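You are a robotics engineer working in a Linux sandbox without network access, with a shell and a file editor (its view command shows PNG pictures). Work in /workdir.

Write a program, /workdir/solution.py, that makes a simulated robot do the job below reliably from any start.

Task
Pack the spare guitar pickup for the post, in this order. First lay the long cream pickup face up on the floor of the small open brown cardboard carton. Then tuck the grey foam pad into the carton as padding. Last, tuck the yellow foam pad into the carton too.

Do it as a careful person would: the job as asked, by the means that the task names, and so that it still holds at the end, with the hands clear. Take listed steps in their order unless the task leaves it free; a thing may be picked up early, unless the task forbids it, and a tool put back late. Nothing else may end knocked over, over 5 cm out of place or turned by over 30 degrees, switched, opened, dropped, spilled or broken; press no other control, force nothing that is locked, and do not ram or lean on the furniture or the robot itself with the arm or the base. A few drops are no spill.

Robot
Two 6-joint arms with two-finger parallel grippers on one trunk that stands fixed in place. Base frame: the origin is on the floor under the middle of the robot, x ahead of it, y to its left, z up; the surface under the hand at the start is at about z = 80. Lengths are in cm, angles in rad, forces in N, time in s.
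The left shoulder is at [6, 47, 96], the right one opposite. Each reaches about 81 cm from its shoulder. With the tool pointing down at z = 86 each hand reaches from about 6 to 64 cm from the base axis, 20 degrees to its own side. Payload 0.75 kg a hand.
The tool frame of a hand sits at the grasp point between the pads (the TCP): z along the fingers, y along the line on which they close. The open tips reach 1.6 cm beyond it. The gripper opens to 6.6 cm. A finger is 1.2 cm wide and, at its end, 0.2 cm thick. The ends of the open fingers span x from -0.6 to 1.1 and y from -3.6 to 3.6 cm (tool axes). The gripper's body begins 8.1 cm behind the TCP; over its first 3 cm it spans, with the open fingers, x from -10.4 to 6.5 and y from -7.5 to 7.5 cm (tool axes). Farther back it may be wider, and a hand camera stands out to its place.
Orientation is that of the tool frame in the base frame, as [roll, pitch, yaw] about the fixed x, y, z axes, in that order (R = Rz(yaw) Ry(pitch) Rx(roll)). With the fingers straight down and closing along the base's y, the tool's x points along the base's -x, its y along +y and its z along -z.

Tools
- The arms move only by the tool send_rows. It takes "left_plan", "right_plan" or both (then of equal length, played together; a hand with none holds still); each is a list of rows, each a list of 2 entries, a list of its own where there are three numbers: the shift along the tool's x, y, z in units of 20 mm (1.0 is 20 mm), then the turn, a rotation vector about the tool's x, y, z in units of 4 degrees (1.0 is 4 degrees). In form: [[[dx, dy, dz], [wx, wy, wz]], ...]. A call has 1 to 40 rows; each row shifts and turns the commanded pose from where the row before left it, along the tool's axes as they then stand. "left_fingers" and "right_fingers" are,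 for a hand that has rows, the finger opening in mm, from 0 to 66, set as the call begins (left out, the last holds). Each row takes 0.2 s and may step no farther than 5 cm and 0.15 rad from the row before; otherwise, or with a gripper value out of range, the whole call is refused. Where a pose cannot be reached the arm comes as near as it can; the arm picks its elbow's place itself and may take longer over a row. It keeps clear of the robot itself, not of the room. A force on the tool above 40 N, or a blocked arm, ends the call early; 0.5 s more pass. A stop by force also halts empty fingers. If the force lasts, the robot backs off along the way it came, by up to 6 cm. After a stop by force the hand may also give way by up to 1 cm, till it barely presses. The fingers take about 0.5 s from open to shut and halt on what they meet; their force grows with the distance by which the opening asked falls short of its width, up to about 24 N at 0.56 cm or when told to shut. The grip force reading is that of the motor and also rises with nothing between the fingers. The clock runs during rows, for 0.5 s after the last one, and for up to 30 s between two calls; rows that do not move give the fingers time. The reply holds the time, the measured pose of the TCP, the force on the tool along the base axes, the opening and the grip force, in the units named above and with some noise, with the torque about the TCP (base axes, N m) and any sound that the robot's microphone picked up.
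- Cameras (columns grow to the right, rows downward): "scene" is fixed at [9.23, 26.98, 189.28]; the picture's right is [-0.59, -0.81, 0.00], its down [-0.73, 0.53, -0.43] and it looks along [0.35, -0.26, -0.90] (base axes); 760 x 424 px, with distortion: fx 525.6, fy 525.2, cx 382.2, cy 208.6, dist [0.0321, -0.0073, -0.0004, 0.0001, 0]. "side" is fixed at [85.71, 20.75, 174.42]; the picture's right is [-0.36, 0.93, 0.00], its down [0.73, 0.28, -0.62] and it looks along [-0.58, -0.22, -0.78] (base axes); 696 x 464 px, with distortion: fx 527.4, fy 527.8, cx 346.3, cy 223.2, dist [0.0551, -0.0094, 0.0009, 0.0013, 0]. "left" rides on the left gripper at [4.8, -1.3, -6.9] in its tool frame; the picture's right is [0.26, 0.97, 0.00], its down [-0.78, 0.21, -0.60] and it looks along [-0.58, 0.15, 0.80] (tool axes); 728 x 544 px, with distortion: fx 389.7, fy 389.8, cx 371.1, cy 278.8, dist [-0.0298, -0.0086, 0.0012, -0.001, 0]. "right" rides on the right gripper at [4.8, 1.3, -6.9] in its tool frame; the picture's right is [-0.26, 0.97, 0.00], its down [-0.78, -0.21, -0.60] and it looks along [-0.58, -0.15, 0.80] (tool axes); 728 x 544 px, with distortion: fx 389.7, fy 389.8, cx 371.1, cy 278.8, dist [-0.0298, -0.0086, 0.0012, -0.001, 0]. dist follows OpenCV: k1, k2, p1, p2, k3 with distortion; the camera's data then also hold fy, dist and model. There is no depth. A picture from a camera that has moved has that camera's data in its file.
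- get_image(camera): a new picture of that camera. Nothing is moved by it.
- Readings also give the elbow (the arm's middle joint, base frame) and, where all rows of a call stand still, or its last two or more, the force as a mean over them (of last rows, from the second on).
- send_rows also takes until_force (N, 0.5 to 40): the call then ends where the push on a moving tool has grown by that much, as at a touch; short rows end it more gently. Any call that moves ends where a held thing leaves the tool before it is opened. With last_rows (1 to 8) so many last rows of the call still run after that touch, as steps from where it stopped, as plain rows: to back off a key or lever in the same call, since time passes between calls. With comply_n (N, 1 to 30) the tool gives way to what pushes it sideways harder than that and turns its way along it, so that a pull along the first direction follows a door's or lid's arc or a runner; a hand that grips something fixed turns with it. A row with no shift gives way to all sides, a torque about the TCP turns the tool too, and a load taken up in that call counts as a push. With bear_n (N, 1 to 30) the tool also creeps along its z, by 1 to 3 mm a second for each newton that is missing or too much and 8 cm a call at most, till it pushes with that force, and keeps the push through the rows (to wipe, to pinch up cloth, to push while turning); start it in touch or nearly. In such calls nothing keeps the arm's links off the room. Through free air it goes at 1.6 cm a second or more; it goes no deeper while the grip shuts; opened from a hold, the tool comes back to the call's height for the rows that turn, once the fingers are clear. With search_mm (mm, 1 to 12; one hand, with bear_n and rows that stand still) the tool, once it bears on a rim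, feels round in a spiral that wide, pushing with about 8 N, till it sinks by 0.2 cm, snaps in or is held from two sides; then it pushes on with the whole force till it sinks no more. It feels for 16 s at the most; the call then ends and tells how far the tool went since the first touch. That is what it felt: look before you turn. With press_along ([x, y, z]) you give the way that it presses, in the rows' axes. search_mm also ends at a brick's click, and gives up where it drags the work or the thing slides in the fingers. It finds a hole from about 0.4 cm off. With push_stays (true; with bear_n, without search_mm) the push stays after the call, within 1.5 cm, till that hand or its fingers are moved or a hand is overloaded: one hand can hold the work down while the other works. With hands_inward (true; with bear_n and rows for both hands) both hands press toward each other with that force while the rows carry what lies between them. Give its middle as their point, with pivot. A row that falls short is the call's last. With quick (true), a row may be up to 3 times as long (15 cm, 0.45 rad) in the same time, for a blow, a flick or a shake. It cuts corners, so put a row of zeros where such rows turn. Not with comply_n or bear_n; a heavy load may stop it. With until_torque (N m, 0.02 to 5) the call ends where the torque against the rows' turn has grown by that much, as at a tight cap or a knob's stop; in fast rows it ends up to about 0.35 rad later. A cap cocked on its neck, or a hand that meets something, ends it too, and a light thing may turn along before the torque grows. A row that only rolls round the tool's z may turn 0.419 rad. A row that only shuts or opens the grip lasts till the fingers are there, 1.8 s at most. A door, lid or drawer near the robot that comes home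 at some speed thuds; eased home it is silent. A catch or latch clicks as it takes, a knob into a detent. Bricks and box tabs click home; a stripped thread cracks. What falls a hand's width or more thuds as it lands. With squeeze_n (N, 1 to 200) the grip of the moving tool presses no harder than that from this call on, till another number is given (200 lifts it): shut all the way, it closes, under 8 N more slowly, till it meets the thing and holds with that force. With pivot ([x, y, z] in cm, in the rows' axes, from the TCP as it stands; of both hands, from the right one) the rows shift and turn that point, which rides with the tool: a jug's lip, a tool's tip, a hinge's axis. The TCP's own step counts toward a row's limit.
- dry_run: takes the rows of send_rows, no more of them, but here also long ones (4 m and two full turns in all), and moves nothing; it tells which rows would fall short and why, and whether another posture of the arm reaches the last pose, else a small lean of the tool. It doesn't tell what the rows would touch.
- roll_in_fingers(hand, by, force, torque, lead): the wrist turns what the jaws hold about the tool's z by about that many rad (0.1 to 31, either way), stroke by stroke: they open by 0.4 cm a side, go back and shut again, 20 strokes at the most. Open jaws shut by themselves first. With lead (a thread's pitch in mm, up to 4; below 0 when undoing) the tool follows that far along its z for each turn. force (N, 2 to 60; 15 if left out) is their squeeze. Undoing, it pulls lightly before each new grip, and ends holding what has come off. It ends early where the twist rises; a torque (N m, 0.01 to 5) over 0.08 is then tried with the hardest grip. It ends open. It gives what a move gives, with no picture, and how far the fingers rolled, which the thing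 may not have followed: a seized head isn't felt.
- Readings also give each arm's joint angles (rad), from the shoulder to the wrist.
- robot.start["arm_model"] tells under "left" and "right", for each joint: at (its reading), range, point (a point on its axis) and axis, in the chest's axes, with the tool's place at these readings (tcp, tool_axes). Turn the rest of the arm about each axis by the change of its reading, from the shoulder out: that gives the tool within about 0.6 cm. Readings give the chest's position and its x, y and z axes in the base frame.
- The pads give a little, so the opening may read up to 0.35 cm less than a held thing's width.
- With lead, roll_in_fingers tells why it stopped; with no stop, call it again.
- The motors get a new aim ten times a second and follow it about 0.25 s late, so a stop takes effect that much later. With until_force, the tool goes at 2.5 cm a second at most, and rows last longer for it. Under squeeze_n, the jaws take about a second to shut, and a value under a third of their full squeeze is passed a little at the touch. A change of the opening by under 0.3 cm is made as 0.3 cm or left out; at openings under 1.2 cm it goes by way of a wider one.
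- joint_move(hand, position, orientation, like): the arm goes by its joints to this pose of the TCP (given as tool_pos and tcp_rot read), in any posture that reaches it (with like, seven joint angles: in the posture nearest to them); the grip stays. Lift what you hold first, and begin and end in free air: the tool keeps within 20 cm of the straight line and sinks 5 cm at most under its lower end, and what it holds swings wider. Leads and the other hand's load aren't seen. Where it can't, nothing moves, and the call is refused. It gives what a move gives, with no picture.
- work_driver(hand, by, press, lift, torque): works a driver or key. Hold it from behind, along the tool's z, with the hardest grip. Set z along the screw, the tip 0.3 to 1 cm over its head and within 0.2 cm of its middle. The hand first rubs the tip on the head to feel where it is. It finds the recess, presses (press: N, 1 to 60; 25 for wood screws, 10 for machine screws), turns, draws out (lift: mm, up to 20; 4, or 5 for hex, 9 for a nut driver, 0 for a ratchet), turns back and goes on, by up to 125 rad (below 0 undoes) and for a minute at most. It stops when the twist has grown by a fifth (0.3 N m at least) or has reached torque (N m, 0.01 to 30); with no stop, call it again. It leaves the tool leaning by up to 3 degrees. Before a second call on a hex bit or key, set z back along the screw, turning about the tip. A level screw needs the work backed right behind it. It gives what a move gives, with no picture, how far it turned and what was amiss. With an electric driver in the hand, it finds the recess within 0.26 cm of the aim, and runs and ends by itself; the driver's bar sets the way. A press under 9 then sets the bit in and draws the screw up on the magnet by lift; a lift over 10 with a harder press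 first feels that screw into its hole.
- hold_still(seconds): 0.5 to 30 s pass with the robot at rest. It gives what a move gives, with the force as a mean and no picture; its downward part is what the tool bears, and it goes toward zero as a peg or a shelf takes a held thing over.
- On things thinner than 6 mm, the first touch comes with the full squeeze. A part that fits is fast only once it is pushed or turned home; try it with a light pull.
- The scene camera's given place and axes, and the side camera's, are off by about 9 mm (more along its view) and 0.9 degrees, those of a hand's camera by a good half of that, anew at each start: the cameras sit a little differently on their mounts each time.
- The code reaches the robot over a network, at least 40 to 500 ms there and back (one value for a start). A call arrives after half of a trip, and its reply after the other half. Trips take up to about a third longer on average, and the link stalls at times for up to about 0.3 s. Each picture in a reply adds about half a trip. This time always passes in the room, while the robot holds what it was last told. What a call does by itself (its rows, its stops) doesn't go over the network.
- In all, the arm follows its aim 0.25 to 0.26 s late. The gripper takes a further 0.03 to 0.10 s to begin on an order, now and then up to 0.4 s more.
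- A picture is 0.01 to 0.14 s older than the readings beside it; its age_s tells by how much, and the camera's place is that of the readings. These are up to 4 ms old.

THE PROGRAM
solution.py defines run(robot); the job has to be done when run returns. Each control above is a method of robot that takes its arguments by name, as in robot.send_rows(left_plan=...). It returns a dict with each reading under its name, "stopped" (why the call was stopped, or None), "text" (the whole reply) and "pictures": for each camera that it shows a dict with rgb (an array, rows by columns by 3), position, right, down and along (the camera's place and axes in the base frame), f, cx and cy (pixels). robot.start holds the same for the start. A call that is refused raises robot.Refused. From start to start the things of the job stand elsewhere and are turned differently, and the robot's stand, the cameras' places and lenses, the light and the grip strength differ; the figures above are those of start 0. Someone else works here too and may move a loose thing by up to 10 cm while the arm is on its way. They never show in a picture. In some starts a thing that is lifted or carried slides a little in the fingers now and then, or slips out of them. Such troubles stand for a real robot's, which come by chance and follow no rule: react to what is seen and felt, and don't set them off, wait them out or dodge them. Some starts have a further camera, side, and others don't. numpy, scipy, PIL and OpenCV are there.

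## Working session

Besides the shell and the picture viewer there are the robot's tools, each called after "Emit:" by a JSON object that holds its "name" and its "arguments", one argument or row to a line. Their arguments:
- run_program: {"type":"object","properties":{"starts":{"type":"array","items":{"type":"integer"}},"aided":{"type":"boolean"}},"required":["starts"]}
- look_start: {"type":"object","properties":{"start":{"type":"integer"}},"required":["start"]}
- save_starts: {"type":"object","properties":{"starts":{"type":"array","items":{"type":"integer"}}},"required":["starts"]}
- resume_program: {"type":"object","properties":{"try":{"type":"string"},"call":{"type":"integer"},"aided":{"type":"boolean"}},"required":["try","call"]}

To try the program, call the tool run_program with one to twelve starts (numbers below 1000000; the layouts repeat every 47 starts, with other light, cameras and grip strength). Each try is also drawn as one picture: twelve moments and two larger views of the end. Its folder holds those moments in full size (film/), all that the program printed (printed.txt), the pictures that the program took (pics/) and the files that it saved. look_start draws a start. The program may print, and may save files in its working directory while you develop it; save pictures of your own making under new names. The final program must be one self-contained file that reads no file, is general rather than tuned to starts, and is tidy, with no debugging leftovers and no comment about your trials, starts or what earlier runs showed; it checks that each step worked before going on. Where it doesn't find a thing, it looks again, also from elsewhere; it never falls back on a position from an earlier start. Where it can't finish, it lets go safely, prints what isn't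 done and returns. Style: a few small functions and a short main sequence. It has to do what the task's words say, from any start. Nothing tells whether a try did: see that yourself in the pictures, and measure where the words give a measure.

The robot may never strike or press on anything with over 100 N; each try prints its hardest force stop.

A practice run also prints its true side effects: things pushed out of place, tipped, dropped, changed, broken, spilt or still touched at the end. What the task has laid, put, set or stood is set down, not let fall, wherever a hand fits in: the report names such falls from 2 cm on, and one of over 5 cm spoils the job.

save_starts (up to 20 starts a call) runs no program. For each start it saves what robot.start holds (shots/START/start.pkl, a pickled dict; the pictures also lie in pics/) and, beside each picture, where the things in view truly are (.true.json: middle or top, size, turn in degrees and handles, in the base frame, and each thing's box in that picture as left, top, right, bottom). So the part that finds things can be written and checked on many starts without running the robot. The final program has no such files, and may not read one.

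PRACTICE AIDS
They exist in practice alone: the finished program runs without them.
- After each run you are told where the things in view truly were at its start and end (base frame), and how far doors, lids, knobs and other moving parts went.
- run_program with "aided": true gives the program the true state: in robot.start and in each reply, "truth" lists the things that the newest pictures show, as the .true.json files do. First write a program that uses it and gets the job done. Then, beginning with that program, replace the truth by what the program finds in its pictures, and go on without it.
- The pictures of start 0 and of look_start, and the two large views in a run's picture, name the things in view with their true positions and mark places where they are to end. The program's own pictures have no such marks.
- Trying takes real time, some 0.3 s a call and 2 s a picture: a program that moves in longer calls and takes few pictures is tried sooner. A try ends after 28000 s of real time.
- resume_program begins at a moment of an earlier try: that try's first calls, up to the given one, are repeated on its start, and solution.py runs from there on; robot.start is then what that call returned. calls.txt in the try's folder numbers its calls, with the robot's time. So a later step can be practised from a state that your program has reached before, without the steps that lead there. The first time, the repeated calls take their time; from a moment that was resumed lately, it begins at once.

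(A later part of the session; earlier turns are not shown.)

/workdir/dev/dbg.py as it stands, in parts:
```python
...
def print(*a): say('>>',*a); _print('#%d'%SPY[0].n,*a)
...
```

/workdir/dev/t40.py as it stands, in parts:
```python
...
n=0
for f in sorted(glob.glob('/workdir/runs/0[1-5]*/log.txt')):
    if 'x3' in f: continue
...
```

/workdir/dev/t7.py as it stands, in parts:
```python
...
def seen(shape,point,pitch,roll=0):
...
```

View /tmp/m1.png

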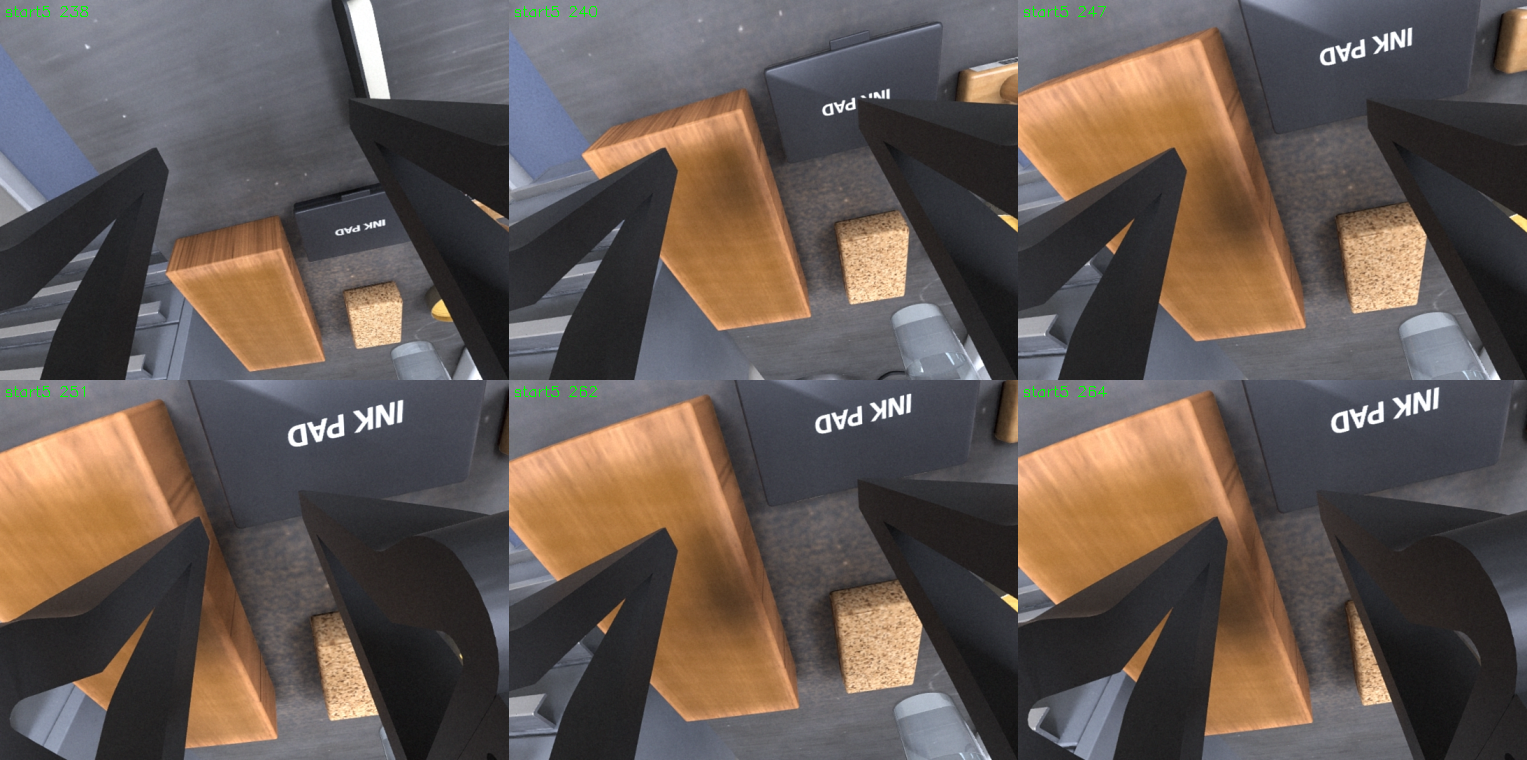

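```bash
cd /workdir/dev; cat vis.py
```

```text
"""Packs the guitar pickup, then the grey pad, then the yellow pad into the carton.

The fixed cameras show roughly where things lie; a hand's camera then fits each shape's edges for the exact pose.
The pickup goes along one long wall, the grey pad beside it and the yellow pad across the free end.
Lengths are in cm, angles in rad, and poses are 4 x 4 matrices in the base frame.
"""
import re
from collections import namedtuple
from copy import copy
from functools import cached_property

import cv2
import numpy as np
from scipy.ndimage import map_coordinates
from scipy.optimize import least_squares
from scipy.spatial.transform import Rotation

BENCH = 80.0
UP = np.array([0.0, 0.0, 1.0])

# length, width, height, radius: a box with rounded corners; foot: the height at which its sides begin to show.
# colour: ranges of log brightness, red/green and blue/green against the bench; faint: it is only a little bluer than that.
# mix, gamma: RGB weights and curve under which the edges stand out; solid: the sides do so too, not only the top;
# glare: how much brighter than read a burnt-out pixel counts.
Shape = namedtuple("Shape", "name length width height radius foot colour mix gamma solid glare faint",
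                   defaults=[1.0, False, 0.0, False])
CARTON = Shape("carton", 11.2, 7.2, 3.6, 1.0, 0.0, ((-0.7, 0.9), (0.13, 0.4), (-0.45, -0.17)), (1.5, 0, -1.5), solid=True)
PICKUP = Shape("pickup", 7.05, 1.84, 1.45, 0.91, 0.2, ((0.45, 2), (-0.06, 0.06), (-0.14, 0.04)), (0, 0, 1), 2.0)
GREY = Shape("grey pad", 5.97, 3.97, 2.8, 0.2, 0.1, ((0.38, 1), (-0.07, 0.0), (0.01, 0.1)), (0, 0, 1))
YELLOW = Shape("yellow pad", 4.04, 5.04, 2.8, 0.2, 0.1, ((0.3, 2), (-0.08, 0.08), (-0.6, -0.12)), (-1, 2.5, -1), 0.1, True, 0.7)
ON_SIDE = PICKUP._replace(name="pickup on its side", width=1.25, height=1.8, radius=0.1, foot=0.6, gamma=1.0)
FACE_DOWN = Shape("pickup on its face", 8.4, 2.1, 1.55, 1.04, 1.3, ((-0.9, 0.3), (-0.06, 0.01), (0.0, 0.07)),
                  (-7, -0.45, 7), 0.1, faint=True)

# ends, sides: the shares of these edges that were met where they are in view; seen: the share in view.
Fit = namedtuple("Fit", "shape pose ends sides seen")


class Trouble(Exception):
    """A step did not come off as planned."""


# ---------------------------------------------------------------- geometry

def pose(at=(0, 0, 0), axes=None):
    T = np.eye(4)
    T[:3, 3] = at
    if axes is not None:
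        T[:3, :3] = axes
    return T


def turn(vector):
    return Rotation.from_rotvec(vector).as_matrix()


def turn_of(R):
    return Rotation.from_matrix(R[:3, :3]).as_rotvec()


def flat(at, yaw):
    return pose(at, turn(UP * yaw))


def yaw_of(T):
    return np.arctan2(T[1, 0], T[0, 0])


def tilt_of(T):
    return np.arccos(np.clip(T[2, 2], -1, 1))


def carry(T, points):
    return np.asarray(points, float) @ T[:3, :3].T + T[:3, 3]


def inv(T):
    return np.linalg.inv(T)


def length(v):
    return float(np.linalg.norm(v))


def apart(A, B):
    return length(A[:2, 3] - B[:2, 3])


def wrapped(angle, period=2 * np.pi):
    return (angle + period / 2) % period - period / 2


def aligned(T, like):
    """A symmetric thing's pose, laid level and with its ends named as in another pose."""
    return flat(T[:3, 3], yaw_of(like) + wrapped(yaw_of(T) - yaw_of(like), np.pi))


def nudged(T, x):
    """T shifted and turned, both in its own axes."""
    return T @ pose(x[:3], turn(x[3:]))


def outline(shape, count=120):
    """Evenly spaced points on the foot of a shape and their outward normals."""
    a = np.linspace(0, 2 * np.pi, 64, endpoint=False) + np.pi / 64
    normal = np.c_[np.cos(a), np.sin(a)]
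    ring = np.sign(normal) * (np.array([shape.length, shape.width]) / 2 - shape.radius) + shape.radius * normal
    ring = np.vstack([ring, ring[:1]])
    run = np.r_[0, np.cumsum(np.linalg.norm(np.diff(ring, axis=0), axis=1))]
    s = (np.arange(count) + 0.5) * run[-1] / count
    side = np.diff(ring, axis=0)[np.searchsorted(run, s) - 1]
    side /= np.linalg.norm(side, axis=1)[:, None]
    zero = np.zeros(count)
    return np.c_[np.interp(s, run, ring[:, 0]), np.interp(s, run, ring[:, 1]), zero], np.c_[side[:, 1], -side[:, 0], zero]


# ---------------------------------------------------------------- pictures

class View:
    """A picture, its camera's pose and the pixels that hide what lies behind them."""

    def __init__(self, picture, place=None):
        self.lens = picture
        self.place = place
        if place is None:
            axes = np.array([picture["right"], picture["down"], picture["along"]]).T
            self.place = pose(picture["position"], Rotation.from_matrix(axes).as_matrix())
        self.rgb = cv2.GaussianBlur(picture["rgb"].astype(np.float32), (0, 0), 0.8)
        self.hidden = np.zeros(self.rgb.shape[:2], np.uint8)

    def project(self, points, place=None):
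        place = self.place if place is None else place
        q = (points - place[:3, 3]) @ place[:3, :3]
        depth = np.maximum(q[..., 2], 0.3)
        x, y = q[..., 0] / depth, q[..., 1] / depth
        k1, k2, p1, p2, k3 = self.lens.get("dist", [0] * 5)
        r = np.minimum(x * x + y * y, 2.0)
        gain = 1 + r * (k1 + r * (k2 + r * k3))
        u = x * gain + 2 * p1 * x * y + p2 * (r + 2 * x * x)
        v = y * gain + 2 * p2 * x * y + p1 * (r + 2 * y * y)
        f = self.lens["f"]
        return np.stack([f * u + self.lens["cx"], self.lens.get("fy", f) * v + self.lens["cy"]], -1)

    def shows(self, pixels):
        return sample(self.hidden, pixels, order=0, mode="constant", cval=1) == 0

    def hide(self, points, margin):
        hull = cv2.convexHull(self.project(points).clip(-9000, 9000).astype(np.int32))
        cv2.fillConvexPoly(self.hidden, hull, 1)
        cv2.polylines(self.hidden, [hull], True, 1, 2 * margin)

    def through(self, points):
        """The same picture with all but an opening blanked out."""
        part = copy(self)
        part.hidden = np.zeros_like(self.hidden)
        part.hide(points, 0)
        part.hidden = self.hidden | 1 - part.hidden
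        return part

    @cached_property
    def bench(self):
        """The colour of the grey bench, as the white balance."""
        pixels = self.rgb[::6, ::6][self.hidden[::6, ::6] == 0] + 1
        plain = pixels[(pixels.max(1) < 1.3 * pixels.min(1)) & (abs(pixels[:, 1] - 120) < 60)]
        return np.median(plain, 0) if len(plain) > 50 else np.full(3, 115.0)

    @cached_property
    def burnt(self):
        """How nearly each channel of each pixel is burnt out, from 0 to 1."""
        ceiling = np.percentile(self.rgb[::3, ::3], 99.8, axis=(0, 1)).clip(228, 252)
        return ((self.rgb - ceiling + 17) / 15).clip(0, 1)

    @cached_property
    def bluish(self):
        """How much bluer each pixel is than the hand's breadth of bench around it, from 0 to 1."""
        light = (self.rgb + 5) / self.bench
        blue = (128 + 500 * np.log(light[..., 2] / light[..., 0]) * (self.hidden == 0)).clip(0, 255)
        span = 2 * int(1.1 * self.lens["f"] / max(self.place[2, 3] - BENCH, 5)) + 1
        around = cv2.resize(cv2.medianBlur(blue[::4, ::4].astype(np.uint8), span), blue.shape[::-1])
        return ((blue - around) / 20).clip(0, 1)

    def contrast(self, shape):
        """A grey image in which a shape is brighter than what is around it."""
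        light = self.rgb * (1 + shape.glare * self.burnt.min(2, keepdims=True)) / self.bench + 0.05
        return (light ** shape.gamma / shape.gamma @ shape.mix).astype(np.float32)


def sample(image, pixels, order=1, mode="nearest", cval=0):
    return map_coordinates(image, [pixels[..., 1], pixels[..., 0]], order=order, mode=mode, cval=cval)


def find_edges(view, image, pixels, ahead, outside, reach):
    """Along each normal, the nearby place where the image falls most steeply outward."""
    normal = (ahead - pixels)[:, ::-1] * [1, -1]
    normal *= np.sign(((outside - pixels) * normal).sum(1))[:, None]
    normal /= np.linalg.norm(normal, axis=1)[:, None] + 1e-12
    steps = np.arange(-reach - 1.5, reach + 1.6, 0.5)
    line = pixels[:, None] + normal[:, None] * steps[:, None]
    values, seen = sample(image, line), view.shows(line)
    fall = (values[:, :-6] - values[:, 6:]) * (seen[:, :-6] & seen[:, 6:])
    best = (fall * (1 - 0.5 * (steps[3:-3] / reach) ** 2)).argmax(1)
    seen = view.shows(pixels + 2 * normal) & view.shows(pixels - 2 * normal)
    return pixels + normal * steps[3:-3][best][:, None], normal, seen, fall[np.arange(len(best)), best]


def fit_shape(view, shape, guess, reaches, lean, lift, shift):
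    """Moves a shape from a guess onto its edges in the picture; lean, lift and shift are how far off the guess may be."""
    image, x = view.contrast(shape), np.zeros(6)
    spread = np.array([shift, shift, lift, lean, lean, 0.5])
    ring, normal = outline(shape)
    for reach in reaches:
        T = nudged(guess, x)
        facing = ((carry(inv(T), view.place[:3, 3]) - ring) * normal).sum(1) > 0
        levels = [ring + UP * shape.height, ring + UP * np.where(facing, shape.foot, shape.height)[:, None]]
        points, other = levels[::-1] if shape.solid else levels
        pixels = [view.project(carry(T, points + 0.01 * d)) for d in (0, np.cross(UP, normal), normal)]
        edges, across, seen, fall = find_edges(view, image, *pixels, reach)

        def off(T, points):
            return ((view.project(carry(T, points)) - edges) * across).sum(1)

        def misses(x):
            miss = off(nudged(guess, x), points)[seen & (fall > 0.1)] / max(1.7, reach / 3.5)
            return np.r_[np.sign(miss) * np.sqrt(np.log1p(miss ** 2)) * min(1, 7 / reach), x / spread]

        if reach < 10:
            points = np.where((abs(off(T, other)) < abs(off(T, points)))[:, None], other, points)
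        x = least_squares(misses, x, max_nfev=15).x
    met = seen & (fall > 0.1) & (abs(off(nudged(guess, x), points)) < 2.2)
    ends = abs(normal[:, 0]) > 0.7
    return Fit(shape, nudged(guess, x), *[met[part].sum() / max(seen[part].sum(), 5) for part in (ends, ~ends)], seen.mean())


# ---------------------------------------------------------------- fingers

# Corners of the +y finger of a shut gripper, in tool axes: outer ridge, tip and far inner edge.
FINGER_EDGES = np.array([[[1.467, 1.463, -1.4], [0.835, 0.229, 1.6]],
                         [[0.835, 0.05, 1.6], [-0.154, 0.05, 1.6]],
                         [[-0.154, 0.044, 1.6], [-1.747, 0.472, -3.0]]])
FINGER_BODY = np.array([[0.835, 0.0, 1.6], [0.835, 0.23, 1.6], [-0.154, 0.0, 1.6], [-0.154, 0.23, 1.6],
                        [2.2, 0.6, -4.8], [2.2, 2.9, -4.8], [-2.4, 0.6, -4.8], [-2.4, 2.9, -4.8]])


def finger(points, opening, sign):
    return (points + [0, opening / 2, 0]) * [1, sign, 1]


def fit_mount(view, opening):
    """The hand camera's true place in the tool frame, from the outline of the open fingers."""
    t = np.linspace(0.1, 0.9, 12)[:, None, None]
    a, b = FINGER_EDGES[:, 0], FINGER_EDGES[:, 1]
    along, inner = (a + (b - a) * t).reshape(-1, 3), np.array([0.2, 0.5, -0.5])
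    points = np.vstack([finger(along, opening, s) for s in (1, -1)])
    ahead = np.vstack([finger((a + (b - a) * (t + 0.001)).reshape(-1, 3), opening, s) for s in (1, -1)])
    outside = np.vstack([finger(along + 0.01 * (along - inner), opening, s) for s in (1, -1)])
    image = -np.log(view.rgb.max(2).clip(25, 110))
    normal = find_edges(view, image, *[view.project(p) for p in (points, ahead, outside)], 4)[1]
    shifts = np.stack(np.meshgrid(*[np.arange(-2, 2.01, 0.125)] * 3), -1).reshape(-1, 3)
    pixels, soft = view.project(points - shifts[:, None]), cv2.GaussianBlur(image, (0, 0), 3)
    score = (sample(soft, pixels - 7 * normal) - sample(soft, pixels + 7 * normal)).clip(-0.5, 0.5).mean(1)
    guess, x = pose(shifts[score.argmax()]) @ view.place, np.zeros(6)
    for reach in (16, 10, 6, 4):
        pixels = [view.project(p, nudged(guess, x)) for p in (points, ahead, outside)]
        edges, across, seen, fall = find_edges(view, image, *pixels, reach)

        def misses(x):
            miss = ((view.project(points, nudged(guess, x)) - edges) * across).sum(1)
            return np.r_[miss[seen & (fall > 0.12)], x[3:] / 0.01]

        x = least_squares(misses, x, loss="soft_l1").x
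    return nudged(guess, x), (abs(misses(x)[:-3]) < 1).sum() / len(points)
```

```bash
cd /workdir/runs; grep -H "fit rec pickup on its face \[" */log.txt | sed 's/\/log.txt//' | cut -c1-150 | awk '{print}' | tail -120; cat ../dev/dbg.py
```

```text
045_start38:#18 t86    fit rec pickup on its face [30.57 -2.79 80.21] yaw 54 tilt 3.9 e1.00 s0.98 seen1.00 col0.97
045_start38:#30 t107    fit rec pickup on its face [36.01 -4.81 80.22] yaw 54 tilt 2.0 e1.00 s1.00 seen1.00 col0.98
045_start38:#32 t110    fit rec pickup on its face [35.76 -5.02 80.17] yaw 54 tilt 3.5 e0.95 s0.89 seen1.00 col1.00
045_start38:#34 t112    fit rec pickup on its face [35.74 -4.82 80.19] yaw 54 tilt 3.4 e1.00 s0.97 seen1.00 col1.00
045_start38:#36 t114    fit rec pickup on its face [35.75 -4.71 80.05] yaw 54 tilt 1.3 e1.00 s0.98 seen1.00 col0.94
045_start38:#54 t142    fit rec pickup on its face [35.4 -5.4 80.7] yaw 54 tilt 6.1 e1.00 s0.91 seen1.00 col1.00
045_start38:#56 t144    fit rec pickup on its face [35.36 -5.12 80.47] yaw 54 tilt 5.6 e1.00 s0.95 seen1.00 col1.00
045_start38:#58 t146    fit rec pickup on its face [35.44 -4.91 80.12] yaw 54 tilt 1.9 e0.95 s1.00 seen1.00 col0.97
045_start38:#76 t175    fit rec pickup on its face [35.03 -5.35 80.62] yaw 54 tilt 4.5 e1.00 s0.94 seen1.00 col1.00
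045_start38:#78 t177    fit rec pickup on its face [35.09 -4.99 80.07] yaw 54 tilt 2.4 e0.91 s0.96 seen1.00 col0.99
045_start38:#80 t179    fit rec pickup on its face [35.04 -4.88 80.08] yaw 54 tilt 2.1 e1.00 s0.98 seen1.00 col0.98
045_start38:#98 t208    fit rec pickup on its face [34.63 -5.26 80.66] yaw 52 tilt 6.0 e1.00 s0.93 seen1.00 col1.00
045_start38:#100 t210    fit rec pickup on its face [34.66 -5.09 80.34] yaw 52 tilt 4.7 e0.91 s0.99 seen1.00 col0.99
045_start38:#102 t212    fit rec pickup on its face [34.62 -4.86 80.16] yaw 53 tilt 3.6 e0.95 s0.98 seen1.00 col0.96
045_start38:#120 t245    fit rec pickup on its face [34.13 -5.32 80.62] yaw 52 tilt 5.0 e0.95 s0.95 seen1.00 col1.00
045_start38:#122 t247    fit rec pickup on its face [34.15 -5.04 80.27] yaw 52 tilt 4.0 e1.00 s0.98 seen1.00 col0.99
045_start38:#124 t249    fit rec pickup on its face [34.14 -4.84 80.1 ] yaw 52 tilt 1.8 e1.00 s0.99 seen1.00 col0.94
045_start38:#142 t277    fit rec pickup on its face [33.82 -5.59 80.64] yaw 51 tilt 5.3 e1.00 s0.89 seen1.00 col1.00
045_start38:#144 t279    fit rec pickup on its face [33.72 -5.29 80.36] yaw 51 tilt 3.8 e0.91 s0.91 seen1.00 col1.00
045_start38:#146 t281    fit rec pickup on its face [33.76 -5.09 80.18] yaw 51 tilt 2.8 e0.95 s0.98 seen1.00 col0.98
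045_start38:#164 t309    fit rec pickup on its face [33.44 -5.84 80.8 ] yaw 50 tilt 6.1 e1.00 s0.91 seen1.00 col1.00
045_start38:#166 t311    fit rec pickup on its face [33.56 -5.4  80.16] yaw 49 tilt 2.9 e0.95 s0.92 seen1.00 col1.00
045_start38:#168 t313    fit rec pickup on its face [33.52 -5.25 80.08] yaw 50 tilt 2.7 e0.95 s0.98 seen1.00 col0.95
045_start38:#186 t340    fit rec pickup on its face [33.21 -5.85 80.65] yaw 49 tilt 5.2 e1.00 s0.92 seen1.00 col1.00
045_start38:#188 t343    fit rec pickup on its face [33.22 -5.54 80.31] yaw 48 tilt 3.8 e0.95 s0.95 seen1.00 col1.00
045_start38:#190 t345    fit rec pickup on its face [33.2  -5.41 80.17] yaw 48 tilt 2.9 e1.00 s0.97 seen1.00 col0.95
045_start38:#208 t372    fit rec pickup on its face [32.84 -5.89 80.51] yaw 47 tilt 5.2 e1.00 s0.94 seen1.00 col1.00
045_start38:#210 t375    fit rec pickup on its face [32.8  -5.64 80.38] yaw 47 tilt 4.4 e0.95 s0.92 seen1.00 col0.99
045_start38:#212 t376    fit rec pickup on its face [32.79 -5.46 80.14] yaw 47 tilt 3.2 e0.95 s0.98 seen1.00 col0.97
045_start38:#230 t405    fit rec pickup on its face [32.43 -6.11 80.85] yaw 45 tilt 6.9 e0.95 s0.92 seen1.00 col1.00
045_start38:#232 t407    fit rec pickup on its face [32.51 -5.86 80.4 ] yaw 45 tilt 4.4 e1.00 s0.94 seen1.00 col1.00
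045_start38:#234 t409    fit rec pickup on its face [32.53 -5.6  80.08] yaw 45 tilt 2.1 e1.00 s0.96 seen1.00 col0.92
045_start38:#252 t437    fit rec pickup on its face [32.17 -6.2  80.67] yaw 45 tilt 5.3 e0.95 s0.91 seen1.00 col1.00
045_start38:#254 t439    fit rec pickup on its face [32.17 -5.94 80.4 ] yaw 44 tilt 4.4 e0.95 s0.85 seen1.00 col0.98
045_start38:#256 t441    fit rec pickup on its face [32.14 -5.81 80.25] yaw 45 tilt 3.8 e1.00 s0.96 seen1.00 col0.96
045_start38:#274 t469    fit rec pickup on its face [32.11 -6.68 80.56] yaw 43 tilt 5.5 e0.91 s0.95 seen1.00 col1.00
045_start38:#276 t471    fit rec pickup on its face [32.08 -6.53 80.3 ] yaw 43 tilt 3.8 e0.95 s0.90 seen1.00 col0.97
045_start38:#278 t473    fit rec pickup on its face [32.14 -6.29 80.05] yaw 43 tilt 1.7 e1.00 s0.93 seen1.00 col0.90
045_start38:#296 t501    fit rec pickup on its face [31.82 -6.87 80.73] yaw 43 tilt 5.9 e1.00 s0.89 seen1.00 col1.00
045_start38:#298 t504    fit rec pickup on its face [31.83 -6.63 80.33] yaw 43 tilt 4.6 e0.95 s0.92 seen1.00 col0.99
045_start38:#300 t505    fit rec pickup on its face [31.86 -6.48 80.12] yaw 43 tilt 1.7 e1.00 s0.94 seen1.00 col0.92
046_start38:#9 t70    fit rec pickup on its face [30.44 -1.95 81.89] yaw -124 tilt 4.3 e1.00 s0.84 seen0.82 col1.00
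046_start38:#11 t73    fit rec pickup on its face [30.16 -2.14 81.73] yaw -125 tilt 5.7 e1.00 s0.85 seen1.00 col1.00
046_start38:#16 t84    fit rec pickup on its face [30.59 -3.12 80.76] yaw 54 tilt 4.9 e1.00 s0.96 seen1.00 col0.99
046_start38:#18 t87    fit rec pickup on its face [30.6  -2.84 80.3 ] yaw 54 tilt 3.2 e1.00 s0.94 seen1.00 col0.98
046_start38:#30 t109    fit rec pickup on its face [36.01 -4.83 80.23] yaw 54 tilt 1.5 e1.00 s1.00 seen1.00 col0.98
046_start38:#32 t112    fit rec pickup on its face [35.74 -5.06 80.37] yaw 54 tilt 4.1 e1.00 s0.93 seen1.00 col1.00
046_start38:#34 t115    fit rec pickup on its face [35.73 -4.83 80.16] yaw 54 tilt 3.6 e0.95 s0.96 seen1.00 col0.99
046_start38:#36 t117    fit rec pickup on its face [35.71 -4.73 80.08] yaw 54 tilt 2.5 e1.00 s1.00 seen1.00 col0.96
049_start29:#100 t137    fit rec pickup on its face [40.18 -3.31 80.2 ] yaw -92 tilt 1.6 e0.89 s0.98 seen0.89 col1.00
049_start29:#122 t184    fit rec pickup on its face [40.19 -3.09 80.6 ] yaw -93 tilt 1.7 e1.00 s0.91 seen1.00 col1.00
049_start29:#127 t194    fit rec pickup on its face [39.87 -3.74 80.43] yaw 88 tilt 5.3 e1.00 s0.97 seen1.00 col1.00
049_start29:#129 t196    fit rec pickup on its face [40.02 -3.58 80.04] yaw 88 tilt 2.1 e1.00 s0.98 seen1.00 col0.99
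049_start29:#140 t219    fit rec pickup on its face [36.96  2.1  80.29] yaw 88 tilt 1.6 e1.00 s1.00 seen1.00 col1.00
049_start29:#142 t222    fit rec pickup on its face [37.05  2.4  80.07] yaw 88 tilt 1.4 e1.00 s1.00 seen1.00 col1.00
049_start29:#144 t225    fit rec pickup on its face [37.21  2.51 79.94] yaw 88 tilt 1.2 e1.00 s1.00 seen1.00 col1.00
049_start29:#146 t226    fit rec pickup on its face [37.26  2.53 79.88] yaw 88 tilt 1.0 e1.00 s1.00 seen1.00 col0.95
049_start33:#49 t78    fit rec pickup on its face [32.86 -7.37 79.81] yaw 15 tilt 0.9 e1.00 s0.98 seen0.58 col0.97
049_start33:#51 t81    fit rec pickup on its face [32.65 -7.3  80.21] yaw 13 tilt 1.1 e0.87 s0.95 seen0.61 col0.89
049_start33:#56 t92    fit rec pickup on its face [32.3  -6.85 80.19] yaw 18 tilt 1.6 e1.00 s1.00 seen0.74 col0.86
049_start33:#58 t94    fit rec pickup on its face [32.55 -6.87 80.11] yaw 17 tilt 2.1 e1.00 s1.00 seen0.76 col0.56
049_start33:#60 t96    fit rec pickup on its face [32.66 -6.94 80.17] yaw 17 tilt 2.3 e1.00 s0.99 seen0.74 col0.30
049_start7:#90 t147    fit rec pickup on its face [28.33  1.13 80.12] yaw 22 tilt 3.6 e1.00 s1.00 seen0.88 col0.99
049_start7:#92 t151    fit rec pickup on its face [28.14  0.81 80.02] yaw 22 tilt 1.6 e1.00 s0.99 seen1.00 col0.99
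049_start7:#97 t163    fit rec pickup on its face [27.92  0.94 80.48] yaw 22 tilt 2.6 e1.00 s0.97 seen1.00 col1.00
049_start7:#99 t166    fit rec pickup on its face [27.96  1.04 80.27] yaw 22 tilt 2.3 e1.00 s0.99 seen0.92 col0.92
049_start7:#101 t168    fit rec pickup on its face [28.04  0.99 80.27] yaw 22 tilt 2.1 e1.00 s1.00 seen0.97 col0.74
049_start85:#34 t49    fit rec pickup on its face [39.16 -1.75 80.69] yaw -51 tilt 0.4 e1.00 s0.98 seen1.00 col0.98
049_start85:#36 t52    fit rec pickup on its face [39.15 -1.96 80.67] yaw -51 tilt 2.0 e1.00 s0.97 seen1.00 col0.98
049_start85:#41 t63    fit rec pickup on its face [40.14 -2.44 80.22] yaw 128 tilt 3.1 e1.00 s0.95 seen1.00 col1.00
049_start85:#43 t66    fit rec pickup on its face [40.07 -2.22 80.13] yaw 128 tilt 3.4 e1.00 s0.96 seen1.00 col0.98
049_start85:#45 t68    fit rec pickup on its face [40.05 -2.08 80.08] yaw 129 tilt 2.1 e1.00 s1.00 seen1.00 col0.98
049_start85:#156 t241    fit rec pickup on its face [31.38 -6.27 80.62] yaw 9 tilt 2.6 e1.00 s1.00 seen0.68 col1.00
049_start85:#158 t244    fit rec pickup on its face [31.09 -6.02 80.5 ] yaw 8 tilt 1.6 e1.00 s0.94 seen1.00 col0.90
049_start85:#163 t255    fit rec pickup on its face [32.15 -6.4  80.39] yaw 8 tilt 2.0 e1.00 s0.99 seen1.00 col0.97
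049_start85:#165 t258    fit rec pickup on its face [32.06 -6.36 80.2 ] yaw 9 tilt 1.3 e1.00 s0.99 seen1.00 col0.92
049_start85:#167 t260    fit rec pickup on its face [31.99 -6.24 80.11] yaw 9 tilt 0.5 e1.00 s1.00 seen1.00 col0.76
054_start12:#57 t76    fit rec pickup on its face [ 52.33 -32.92  79.65] yaw 68 tilt 2.1 e1.00 s0.95 seen0.93 col0.61
054_start12:#59 t79    fit rec pickup on its face [ 52.46 -32.26  80.11] yaw 69 tilt 2.7 e0.95 s1.00 seen1.00 col1.00
054_start12:#64 t87    fit rec pickup on its face [ 52.36 -32.21  80.09] yaw 69 tilt 3.2 e1.00 s1.00 seen1.00 col0.99
054_start12:#66 t90    fit rec pickup on its face [ 52.23 -32.17  80.03] yaw 70 tilt 3.5 e1.00 s1.00 seen1.00 col0.99
054_start12:#68 t92    fit rec pickup on its face [ 52.19 -32.15  80.04] yaw 70 tilt 4.3 e1.00 s1.00 seen0.99 col0.97
054_start12:#89 t121    fit rec pickup on its face [ 51.52 -31.88  80.13] yaw 70 tilt 1.4 e1.00 s1.00 seen1.00 col0.99
054_start12:#91 t124    fit rec pickup on its face [ 51.36 -31.89  80.03] yaw 70 tilt 2.9 e1.00 s1.00 seen1.00 col1.00
054_start12:#93 t126    fit rec pickup on its face [ 51.37 -31.89  80.01] yaw 70 tilt 2.9 e1.00 s1.00 seen1.00 col0.97
054_start45:#25 t53    fit rec pickup on its face [34.54  1.41 79.96] yaw -125 tilt 1.3 e1.00 s1.00 seen1.00 col1.00
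054_start45:#27 t57    fit rec pickup on its face [34.54  1.53 80.14] yaw -125 tilt 3.0 e1.00 s0.84 seen1.00 col1.00
054_start45:#32 t68    fit rec pickup on its face [33.96 -0.19 80.18] yaw 51 tilt 4.0 e1.00 s0.93 seen1.00 col0.97
054_start45:#34 t72    fit rec pickup on its face [34.09  0.08 79.93] yaw 52 tilt 1.6 e1.00 s0.92 seen1.00 col0.91
054_start45:#36 t74    fit rec pickup on its face [34.11  0.17 80.07] yaw 51 tilt 3.6 e1.00 s0.92 seen1.00 col0.82
054_start5:#135 t172    fit rec pickup on its face [ 37.45 -39.65  80.13] yaw 8 tilt 0.5 e0.95 s1.00 seen1.00 col0.95
054_start5:#137 t175    fit rec pickup on its face [ 37.3  -39.55  80.51] yaw 8 tilt 5.4 e1.00 s0.87 seen1.00 col0.94
054_start5:#142 t181    fit rec pickup on its face [ 37.3  -39.57  80.66] yaw 8 tilt 5.2 e1.00 s0.88 seen1.00 col0.95
054_start5:#144 t183    fit rec pickup on its face [ 37.46 -39.73  80.32] yaw 8 tilt 3.0 e1.00 s0.88 seen0.88 col0.96
054_start5:#146 t185    fit rec pickup on its face [ 37.52 -39.8   80.25] yaw 8 tilt 2.7 e1.00 s0.98 seen1.00 col0.86
054_start5:#238 t307    fit rec pickup on its face [ 52.36 -46.77  80.44] yaw 1 tilt 1.9 e0.77 s0.67 seen1.00 col0.40
054_start5:#240 t310    fit rec pickup on its face [ 53.78 -45.72  80.52] yaw 1 tilt 1.7 e0.77 s0.66 seen1.00 col0.89
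054_start5:#245 t318    fit rec pickup on its face [ 54.02 -46.76  81.22] yaw 2 tilt 2.8 e0.82 s0.73 seen1.00 col0.44
054_start5:#247 t321    fit rec pickup on its face [ 54.43 -45.69  81.13] yaw 1 tilt 3.8 e0.92 s0.68 seen0.92 col0.71
054_start5:#249 t322    fit rec pickup on its face [ 54.93 -45.68  80.52] yaw 2 tilt 5.1 e0.73 s0.70 seen1.00 col0.71
054_start5:#260 t341    fit rec pickup on its face [ 54.78 -46.8   81.07] yaw 2 tilt 3.5 e0.64 s0.64 seen1.00 col0.43
054_start5:#262 t344    fit rec pickup on its face [ 54.87 -46.77  81.81] yaw 1 tilt 4.1 e0.56 s0.77 seen0.95 col0.44
054_start5:#264 t345    fit rec pickup on its face [ 54.34 -46.62  82.49] yaw 1 tilt 6.5 e0.91 s0.73 seen0.87 col0.35
054_start5:#275 t364    fit rec pickup on its face [ 53.89 -46.95  80.12] yaw -0 tilt 5.9 e0.77 s0.71 seen1.00 col0.46
054_start5:#277 t367    fit rec pickup on its face [ 54.03 -47.06  79.81] yaw 0 tilt 6.5 e0.77 s0.69 seen1.00 col0.42
054_start5:#279 t369    fit rec pickup on its face [ 52.99 -46.01  80.09] yaw 0 tilt 3.1 e0.60 s0.66 seen0.67 col0.85
054_start5:#281 t371    fit rec pickup on its face [ 52.88 -45.82  80.09] yaw 1 tilt 6.6 e0.71 s0.66 seen0.93 col0.68
054_start5:#292 t391    fit rec pickup on its face [ 54.17 -45.63  79.74] yaw 2 tilt 5.8 e0.77 s0.76 seen1.00 col0.88
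054_start5:#294 t394    fit rec pickup on its face [ 54.8  -45.98  79.4 ] yaw 1 tilt 4.1 e0.73 s0.65 seen1.00 col0.78
054_start5:#296 t396    fit rec pickup on its face [ 54.39 -46.81  80.34] yaw -2 tilt 6.8 e0.64 s0.71 seen1.00 col0.29
054_start5:#298 t398    fit rec pickup on its face [ 54.82 -46.98  80.92] yaw -1 tilt 4.7 e0.59 s0.69 seen1.00 col0.35
054_start5:#309 t417    fit rec pickup on its face [ 54.79 -47.12  80.23] yaw 0 tilt 5.3 e0.82 s0.72 seen1.00 col0.38
054_start5:#311 t420    fit rec pickup on its face [ 55.05 -45.83  80.31] yaw 1 tilt 3.7 e0.69 s0.64 seen0.95 col0.74
054_start5:#313 t423    fit rec pickup on its face [ 54.89 -45.71  80.75] yaw 1 tilt 3.3 e0.75 s0.65 seen0.90 col0.66
054_start5:#315 t425    fit rec pickup on its face [ 53.94 -45.78  80.36] yaw 2 tilt 6.7 e0.82 s0.74 seen0.85 col0.69
054_start5:#317 t427    fit rec pickup on its face [ 53.53 -45.67  80.82] yaw 1 tilt 5.0 e0.73 s0.69 seen0.87 col0.70
054_start5:#328 t447    fit rec pickup on its face [ 53.81 -45.85  79.17] yaw -0 tilt 7.9 e0.91 s0.65 seen1.00 col0.94
054_start5:#330 t450    fit rec pickup on its face [ 53.44 -45.98  79.62] yaw -0 tilt 5.3 e1.00 s0.78 seen0.87 col0.71
054_start5:#332 t452    fit rec pickup on its face [ 53.19 -46.05  79.83] yaw 0 tilt 2.7 e0.82 s0.63 seen0.87 col0.74
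054_start5:#344 t472    fit rec pickup on its face [ 55.89 -43.02  80.  ] yaw -88 tilt 7.7 e0.64 s0.75 seen0.85 col0.96


import pickle as _pk
np.set_printoptions(precision=2, suppress=True, linewidth=200)
LOG=[]; MOVES=[]; TRUTH={}; LINES=[]; SPY=[None]
NM={CARTON.name:'open screw carton',PICKUP.name:'cream spare pickup',GREY.name:'grey foam cleaning pad',YELLOW.name:'yellow foam wax applicator'}
_print=print
def say(*a): LINES.append('#%d t%.0f '%(SPY[0].n,SPY[0].clock)+' '.join(str(x) for x in a))
def print(*a): say('>>',*a); _print('#%d'%SPY[0].n,*a)
def tpose(shape):
    t=TRUTH[NM[shape.name]]
    if 'corners' in t:
        c=np.array(t['corners']); a=c[1]-c[0]+c[2]-c[3]; b=c[2]-c[1]+c[3]-c[0]
        if (length(a)<length(b))!=(shape.name==YELLOW.name): a=b
        y=np.arctan2(a[1],a[0])
    else: y=np.radians(t['yaw'])
    return flat([*t['centre'][:2],80],y)
def truth_line(job):
    if NM[CARTON.name] not in TRUTH: return ''
    C=aligned(tpose(CARTON),job.where.get(CARTON,job.last.get(CARTON,np.eye(4)))); o='TRUTH carton %s %.0f z%.1f'%(C[:2,3],np.degrees(yaw_of(C)),TRUTH[NM[CARTON.name]]['centre'][2])
    for sh in (PICKUP,GREY,YELLOW):
        if NM[sh.name] not in TRUTH: continue
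        t=TRUTH[NM[sh.name]]; r=inv(C)@aligned(tpose(sh),C)
        if length(r[:2,3])<11: o+=' | %s %s z%.1f yaw%.0f top%s %s'%(sh.name[:4],r[:2,3]*[1,job.side],t['centre'][2],np.degrees(yaw_of(r)),t.get('top_z') or t['foot_top_z'][1],t.get('tilt',''))
    return o
class Spy:
    def __init__(s,robot):
        s.r=robot; s.start=dict(robot.start); s.Refused=robot.Refused; s.clock=0; s.n=0; s.pic=0; s.note(robot.start); SPY[0]=s
        if NOSIDE: s.start['pictures']={k:v for k,v in s.start['pictures'].items() if k!='side'}
    def note(s,r):
        s.clock=r.get('clock',s.clock); s.last=r if 'clock' in r else s.last
        for t in r.get('truth',[]): TRUTH[t['name']]=t
        return r
    def __getattr__(s,k):
        def f(**kw):
            s.n+=1; r=s.note(getattr(s.r,k)(**kw))
            if r.get('stopped') or 'out of reach' in r['text']: say('TEXT',r.get('stopped'),[l for l in r['text'].split('\n') if 'reach' in l])
            return r
        return f
NOSIDE=False
_move=Arm.move
def _m(self,goal,*a,**kw):
    try: _move(self,goal,*a,**kw)
    finally:
        L=self.robot.last
        say('  ',self.side[0],'to',carry(goal,TIP),'err',carry(self.at,TIP)-carry(goal,TIP),'rot %.1f'%np.degrees(length(turn_of(inv(goal)@self.at))),'tilt %.0f'%np.degrees(np.arccos(min(1,-goal[2,2]))),'F',np.round(L[self.side+'_ft_force']),'o',self.opening,L[self.side+'_gripper_force'])
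Arm.move=_m
_look=Arm.look
def _l(self):
    v=_look(self); v.n=self.robot.n
    LOG.append(dict(n=v.n,side=self.side,at=self.at,mount=self.mount,opening=self.opening,held=self.held and self.held.name,in_hand=self.in_hand,truth=dict(TRUTH),where={k.name:T for k,T in JOB[0].where.items()},jside=JOB[0].side,tags=[]))
    return v
Arm.look=_l
def fs(fit): return 'None' if fit is None else '%s yaw %.0f tilt %.1f e%.2f s%.2f seen%.2f'%(fit.pose[:3,3],np.degrees(yaw_of(fit.pose)),np.degrees(tilt_of(fit.pose)),fit.ends,fit.sides,fit.seen)
def note_fit(tag,shape,fit): say('   fit',tag,shape.name,fs(fit)); LOG[-1]['tags'].append((tag,shape.name,fit and tuple(fit)[1:]))
_rec=recognise
def recognise(view,shapes,guess,**kw):
    fit=_rec(view,shapes,guess,**kw); shape=fit.shape if fit else shapes[0]; note_fit('rec',shape,fit); LOG[-1].setdefault('calls',[]).append(([s.name for s in shapes],shape.solid,guess,kw,view.place,fit and tuple(fit)[1:]))
    if fit: LINES[-1]+=' col%.2f'%coloured(view,shape,fit.pose)
    return fit
def note_hold(arm,view):
    T=arm.at@arm.in_hand; fit=fit_shape(view,arm.held,T,(30,20,12,7,4),lean=.15,lift=1.,shift=1.); d=inv(T)@fit.pose
    say('   hold',arm.held.name,d[:3,3],np.degrees(turn_of(d)).round(),'e%.2f s%.2f col%.2f'%(fit.ends,fit.sides,coloured(view,arm.held,T)),'in_hand',arm.in_hand[:3,3],'true',carry(inv(arm.at),TRUTH[NM[arm.held.name]]['centre']) if TRUTH else '',TRUTH.get(NM[arm.held.name],{}).get('tilt',''))
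def note_pic(arm): arm.look(); say('   pic o',arm.opening,truth_line(JOB[0]),'' if JOB[0].packed else [TRUTH.get(NM['pickup'],{}).get(k) for k in ('centre','tilt')])
def note_lying(shape,fit,T):
    LOG[-1]['tags'].append(('lying',shape.name,T))
    say('   lying',shape.name,None if T is None else (T[:3,3]*[1,JOB[0].side,1],np.degrees(T[2,:2]*[1,JOB[0].side]).round()),'droop',np.degrees(JOB[0].packer.droop),truth_line(JOB[0]))
JOB=[None]; _init=Job.__init__
def _i(self,robot): JOB[0]=self; _init(self,robot)
Job.__init__=_i
def _wrap(name):
    f=getattr(Job,name)
    def g(self,*a,**k):
        say('==',name,*[getattr(x,'name',getattr(x,'side','')) if not isinstance(x,np.ndarray) else '' for x in a]); r=f(self,*a,**k)
        if name=='search': say('   where',{k.name:T[:2,3] for k,T in self.where.items()})
        if name=='spot': say('   spot',r[:2,3],np.degrees(yaw_of(r)))
        return r
    setattr(Job,name,g)
for _n in ('search','survey','fetch','pick_up','set_down','spot','put_in','hover','let_go','spread','press','recover','roll_over','pinch','lay_again','drag'): _wrap(_n)
_run=run
def run(robot):
    try: _run(Spy(robot))
    finally:
        _print('end t%.0f'%SPY[0].clock,JOB[0].packer.side,truth_line(JOB[0]))
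        open('log.txt','w').write('\n'.join(LINES)); _pk.dump(LOG,open('log.pkl','wb')); _pk.dump(MOVES,open('moves.pkl','wb'))
```

```bash
cd /workdir/runs; python3 - <<'E'
import re,glob,collections
for form in ('pickup on its face','pickup on its side','pickup','grey pad','yellow pad'):
    rows=[]
    for f in sorted(glob.glob('*/log.txt')):
        if int(f[:3])<30: continue
        for l in open(f):
            m=re.match(r'#(\d+) t\d+\s+fit rec '+form+r' \[(.*?)\] yaw (\S+) tilt (\S+) e(\S+) s(\S+) seen(\S+) col(\S+)',l)
            if m: rows.append((min(float(m[5]),float(m[6])),f[:-8],m[1],m[2],m[5],m[6],m[7],m[8]))
    print(form,len(rows),collections.Counter(round(r[0],1) for r in rows).most_common())
    if 'its' in form:
        for r in sorted(rows):
            if r[0]<0.83 and not (r[1]=='054_start5' and int(r[2])>237): print('   ',r)
E
```

```text
pickup on its face 191 [(0.9, 89), (1.0, 72), (0.7, 15), (0.6, 8), (0.8, 7)]
pickup on its side 152 [(0.9, 78), (1.0, 65), (0.8, 8), (0.7, 1)]
    (0.72, '051_start63', '110', '53.69 -2.42 80.81', '0.72', '0.94', '1.00', '0.90')
    (0.78, '051_start63', '108', '53.7  -2.22 80.68', '0.78', '0.95', '1.00', '0.96')
    (0.78, '051_start63', '139', '53.89 -2.86 81.69', '0.78', '0.97', '1.00', '0.95')
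pickup 628 [(1.0, 568), (0.9, 41), (0.7, 9), (0.8, 6), (0.6, 4)]
grey pad 281 [(1.0, 266), (0.9, 9), (0.5, 4), (0.8, 2)]
yellow pad 313 [(1.0, 233), (0.9, 40), (0.8, 18), (0.7, 17), (0.6, 5)]
```

```bash
cd /workdir/runs/054_start5; awk -F'[# ]' '$2>=0 && $2<=24' log.txt | cut -c1-200; cat ../../dev/x13.py; cat ../../dev/rp.py
```

```text
#0 t0 == search 
#1 t4    l to [ 24.01  49.99 100.  ] err [-0.1   0.    0.19] rot 0.9 tilt 0 F [13.  1.  4.] o 6.6 0.2
#2 t6    r to [ 23.99 -50.01 100.  ] err [-0.12  0.2   0.09] rot 1.0 tilt 0 F [10.  0.  6.] o 6.6 0.1
#4 t6    where {'grey pad': array([38.5, 12. ]), 'carton': array([41.  , -0.75]), 'yellow pad': array([ 35., -15.]), 'pickup': array([ 24.75, -10.75])}
#4 t6 == survey pickup
#5 t12    r to [39.44 -3.45 90.8 ] err [ 0.06 -0.2   0.21] rot 0.3 tilt 4 F [-15. -19.  -5.] o 6.6 0.0
#6 t12    fit rec carton [40.95 -1.27 80.06] yaw 64 tilt 2.5 e1.00 s1.00 seen0.92 col0.97
#7 t17    r to [ 23.99 -50.01 100.  ] err [0.2  0.06 0.6 ] rot 1.5 tilt 0 F [10.  1.  0.] o 6.6 0.0
#9 t17 == fetch pickup
#10 t22    r to [ 26.16 -13.19  90.91] err [-0.04 -0.27  0.09] rot 0.1 tilt 2 F [ -6. -10.  -0.] o 6.6 0.0
#11 t22    fit rec pickup [ 25.28 -11.49  79.89] yaw 120 tilt 1.6 e1.00 s1.00 seen1.00 col0.77
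#11 t22 == pick_up right pickup 
#12 t24    r to [ 25.39 -11.69  86.89] err [ 0.08 -0.09  0.31] rot 0.4 tilt 2 F [-0. -3.  5.] o 6.6 0.1
#13 t24    fit rec pickup [ 25.43 -11.65  79.99] yaw 120 tilt 0.6 e1.00 s1.00 seen1.00 col0.77
#14 t25    r to [ 25.5  -11.76  84.29] err [0.1  0.08 0.04] rot 0.3 tilt 2 F [1. 2. 6.] o 3.4 0.0
#15 t25    fit rec pickup None
#15 t25 >> Trying again: the pickup is not where it was
#15 t25 == recover
#16 t27    r to [ 25.59 -11.69  88.  ] err [ 0.03 -0.17 -0.23] rot 0.6 tilt 2 F [-1.  0. -9.] o 3.4 0.0
#16 t27 == survey pickup
#17 t30    r to [39.97 -4.16 90.94] err [ 0.13 -0.01 -0.16] rot 0.3 tilt 2 F [-15. -17.  -4.] o 6.6 0.1
#18 t30    fit rec carton [41.19 -1.57 80.09] yaw 64 tilt 0.8 e1.00 s1.00 seen0.97 col0.95
#18 t30 == fetch pickup
#19 t33    r to [ 26.83 -14.09  90.9 ] err [-0.04  0.12 -0.11] rot 0.2 tilt 2 F [10. 13. -0.] o 6.6 0.1
#20 t33    fit rec pickup None
#20 t33 >> Trying again: the pickup is not where it was
#20 t33 == recover
#21 t34    r to [ 26.78 -13.97  90.79] err [-0.02 -0.01 -0.  ] rot 0.1 tilt 2 F [ 9. 12. -1.] o 6.6 0.0
#21 t34 == survey pickup
#22 t36    r to [40.02 -4.22 90.98] err [ 0.09 -0.02 -0.2 ] rot 0.3 tilt 2 F [-16. -18.  -4.] o 6.6 0.0
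#23 t36    fit rec carton [41.28 -1.71 80.07] yaw 64 tilt 0.4 e1.00 s1.00 seen0.97 col0.96
#23 t36 == fetch pickup
#23 t36 == search 
#24 t41    r to [ 23.99 -50.01 100.  ] err [0.02 0.31 0.02] rot 1.6 tilt 0 F [10.  0.  1.] o 6.6 0.1

DROPS=[2]; ONRIM=[1]; _put=Job.put_in
def _p(self,shape,pitch):
    arm=self.packer
    if shape is PICKUP and ONRIM[0]:
        ONRIM[0]=0; lean=self.lean_for(shape,pitch); C=self.where[CARTON]; self.hover(arm,(-1.5,1.5),lean); C=self.where[CARTON]
        for h in (RIM+1,RIM+.1): arm.go(C,self.carrying(arm,self.slot((-2.8,2.85),h),lean),lean,touching=h<RIM+.5)
        arm.fingers(3.4); arm.rise(8); arm.fingers(1.5); arm.look(); t=TRUTH[NM['pickup']]; _print('#%d RIM'%SPY[0].n,t['centre'],t['tilt'])
        raise Trouble('fake')
    if shape is PICKUP and DROPS[0]:
        DROPS[0]-=1; T=flat([*self.spot(arm,(0,0),pitch,ROOM[0])[:2,3],BENCH],yaw_of(self.where[PICKUP])); s=np.sign(carry(inv(T),arm.chain.shoulder)[1])
        arm.move(hand(T,[0,0,11],(0,0))); arm.move(hand(T,[0,0,[8.5,7.5,8.5][DROPS[0]]],(0,s*np.radians([62,50,56][DROPS[0]]))))
        arm.fingers(3.4); arm.fingers(1.5); arm.move(hand(T,[0,0,11],(0,0))); arm.look(); t=TRUTH[NM['pickup']]; _print('#%d DROP'%SPY[0].n,t['centre'],t['tilt'])
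        raise Trouble('fake')
    return _put(self,shape,pitch)
Job.put_in=_p
ROOM=[None]; _fe=Job.fetch
def _f(self,shape):
    if ROOM[0] is None: ROOM[0]=self.room()
    return _fe(self,shape)
Job.fetch=_f
_ro=Job.roll_over
def _r(self,arm,*a):
    f=self.form[PICKUP].name[14:]; t0=TRUTH[NM['pickup']]['tilt']; _ro(self,arm,*a); arm.look(); t=TRUTH[NM['pickup']]; _print('#%d ROLL'%SPY[0].n,f,t0,'->',t['tilt'],t['centre'])
Job.roll_over=_r
_pack=Job.pack
Job.pack=lambda self,shape: _pack(self,shape) if shape is PICKUP else True
import sys,pickle,json,glob,os,cv2,numpy as np
from pics import picmap
exec(''.join(open(f).read() for f in ('vis.py','find.py','kin.py','arm.py','job.py')))
np.set_printoptions(precision=2,suppress=True,linewidth=200)
SH={s.name:s for s in (CARTON,PICKUP,GREY,YELLOW)}
NM={CARTON.name:'open screw carton',PICKUP.name:'cream spare pickup',GREY.name:'grey foam cleaning pad',YELLOW.name:'yellow foam wax applicator'}
def tpose(L,shape):
    t=L['truth'][NM[shape.name]]
    if 'corners' in t:
        c=np.array(t['corners']); a=c[1]-c[0]+c[2]-c[3]; b=c[2]-c[1]+c[3]-c[0]
        if (length(a)<length(b))!=(shape.name==YELLOW.name): a=b
        y=np.arctan2(a[1],a[0])
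    else: y=np.radians(t['yaw'])
    return flat([*t['centre'][:2],t['centre'][2]-{'carton':1.8,'pickup':.7}.get(shape.name,1.4)],y)
_c={}
def looks(run):
    if run not in _c: _c[run]=({l['n']:l for l in pickle.load(open(f'/workdir/runs/{run}/log.pkl','rb'))},picmap(run))
    return _c[run][0]
def view_of(run,n):
    L=looks(run)[n]; f=_c[run][1][n]; p=json.load(open(f[:-4]+'.json')); p['rgb']=cv2.imread(f)[...,::-1]
    v=View(p,L['at']@L['mount'])
    for s in (1,-1): v.hide(carry(L['at'],finger(FINGER_BODY,L['opening'],s)),4)
    if L['held']:
        sh=SH[L['held']]; ring=outline(sh._replace(length=sh.length+(1.4 if sh is PICKUP else .4)),24)[0]; v.hide(carry(L['at']@L['in_hand'],np.vstack([ring,ring+UP*sh.height])),6)
    return v,L
def draw(v,items,crop=None,im=None):
    im=np.ascontiguousarray((v.rgb if im is None else im).clip(0,255).astype(np.uint8)[...,::-1])
    for sh,T,col in items:
        r=outline(sh,60)[0]
        for h in (sh.height,)+((0,) if sh.solid else ()): cv2.polylines(im,[(v.project(carry(T,r+UP*h))*4).clip(-9e4,9e4).astype(np.int32)],True,col,1,cv2.LINE_AA,2)
    if crop is not None:
        c=v.project(crop[:3,3]+UP*1.5).astype(int); im=cv2.copyMakeBorder(im,400,400,400,400,cv2.BORDER_CONSTANT)[c[1]+250:c[1]+550,c[0]+250:c[0]+550]
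    return im
def sheet(ims,cols,sc=1):
    ims=[cv2.resize(i,None,fx=sc,fy=sc,interpolation=cv2.INTER_AREA) for i in ims]
    while len(ims)%cols: ims.append(ims[0]*0)
    cv2.imwrite('/tmp/m1.png',np.vstack([np.hstack(ims[i:i+cols]) for i in range(0,len(ims),cols)]))
def fs(fit): return 'None' if fit is None else '%s yaw %.0f tilt %.1f e%.2f s%.2f seen%.2f'%(fit.pose[:3,3],np.degrees(yaw_of(fit.pose)),np.degrees(tilt_of(fit.pose)),fit.ends,fit.sides,fit.seen)
```

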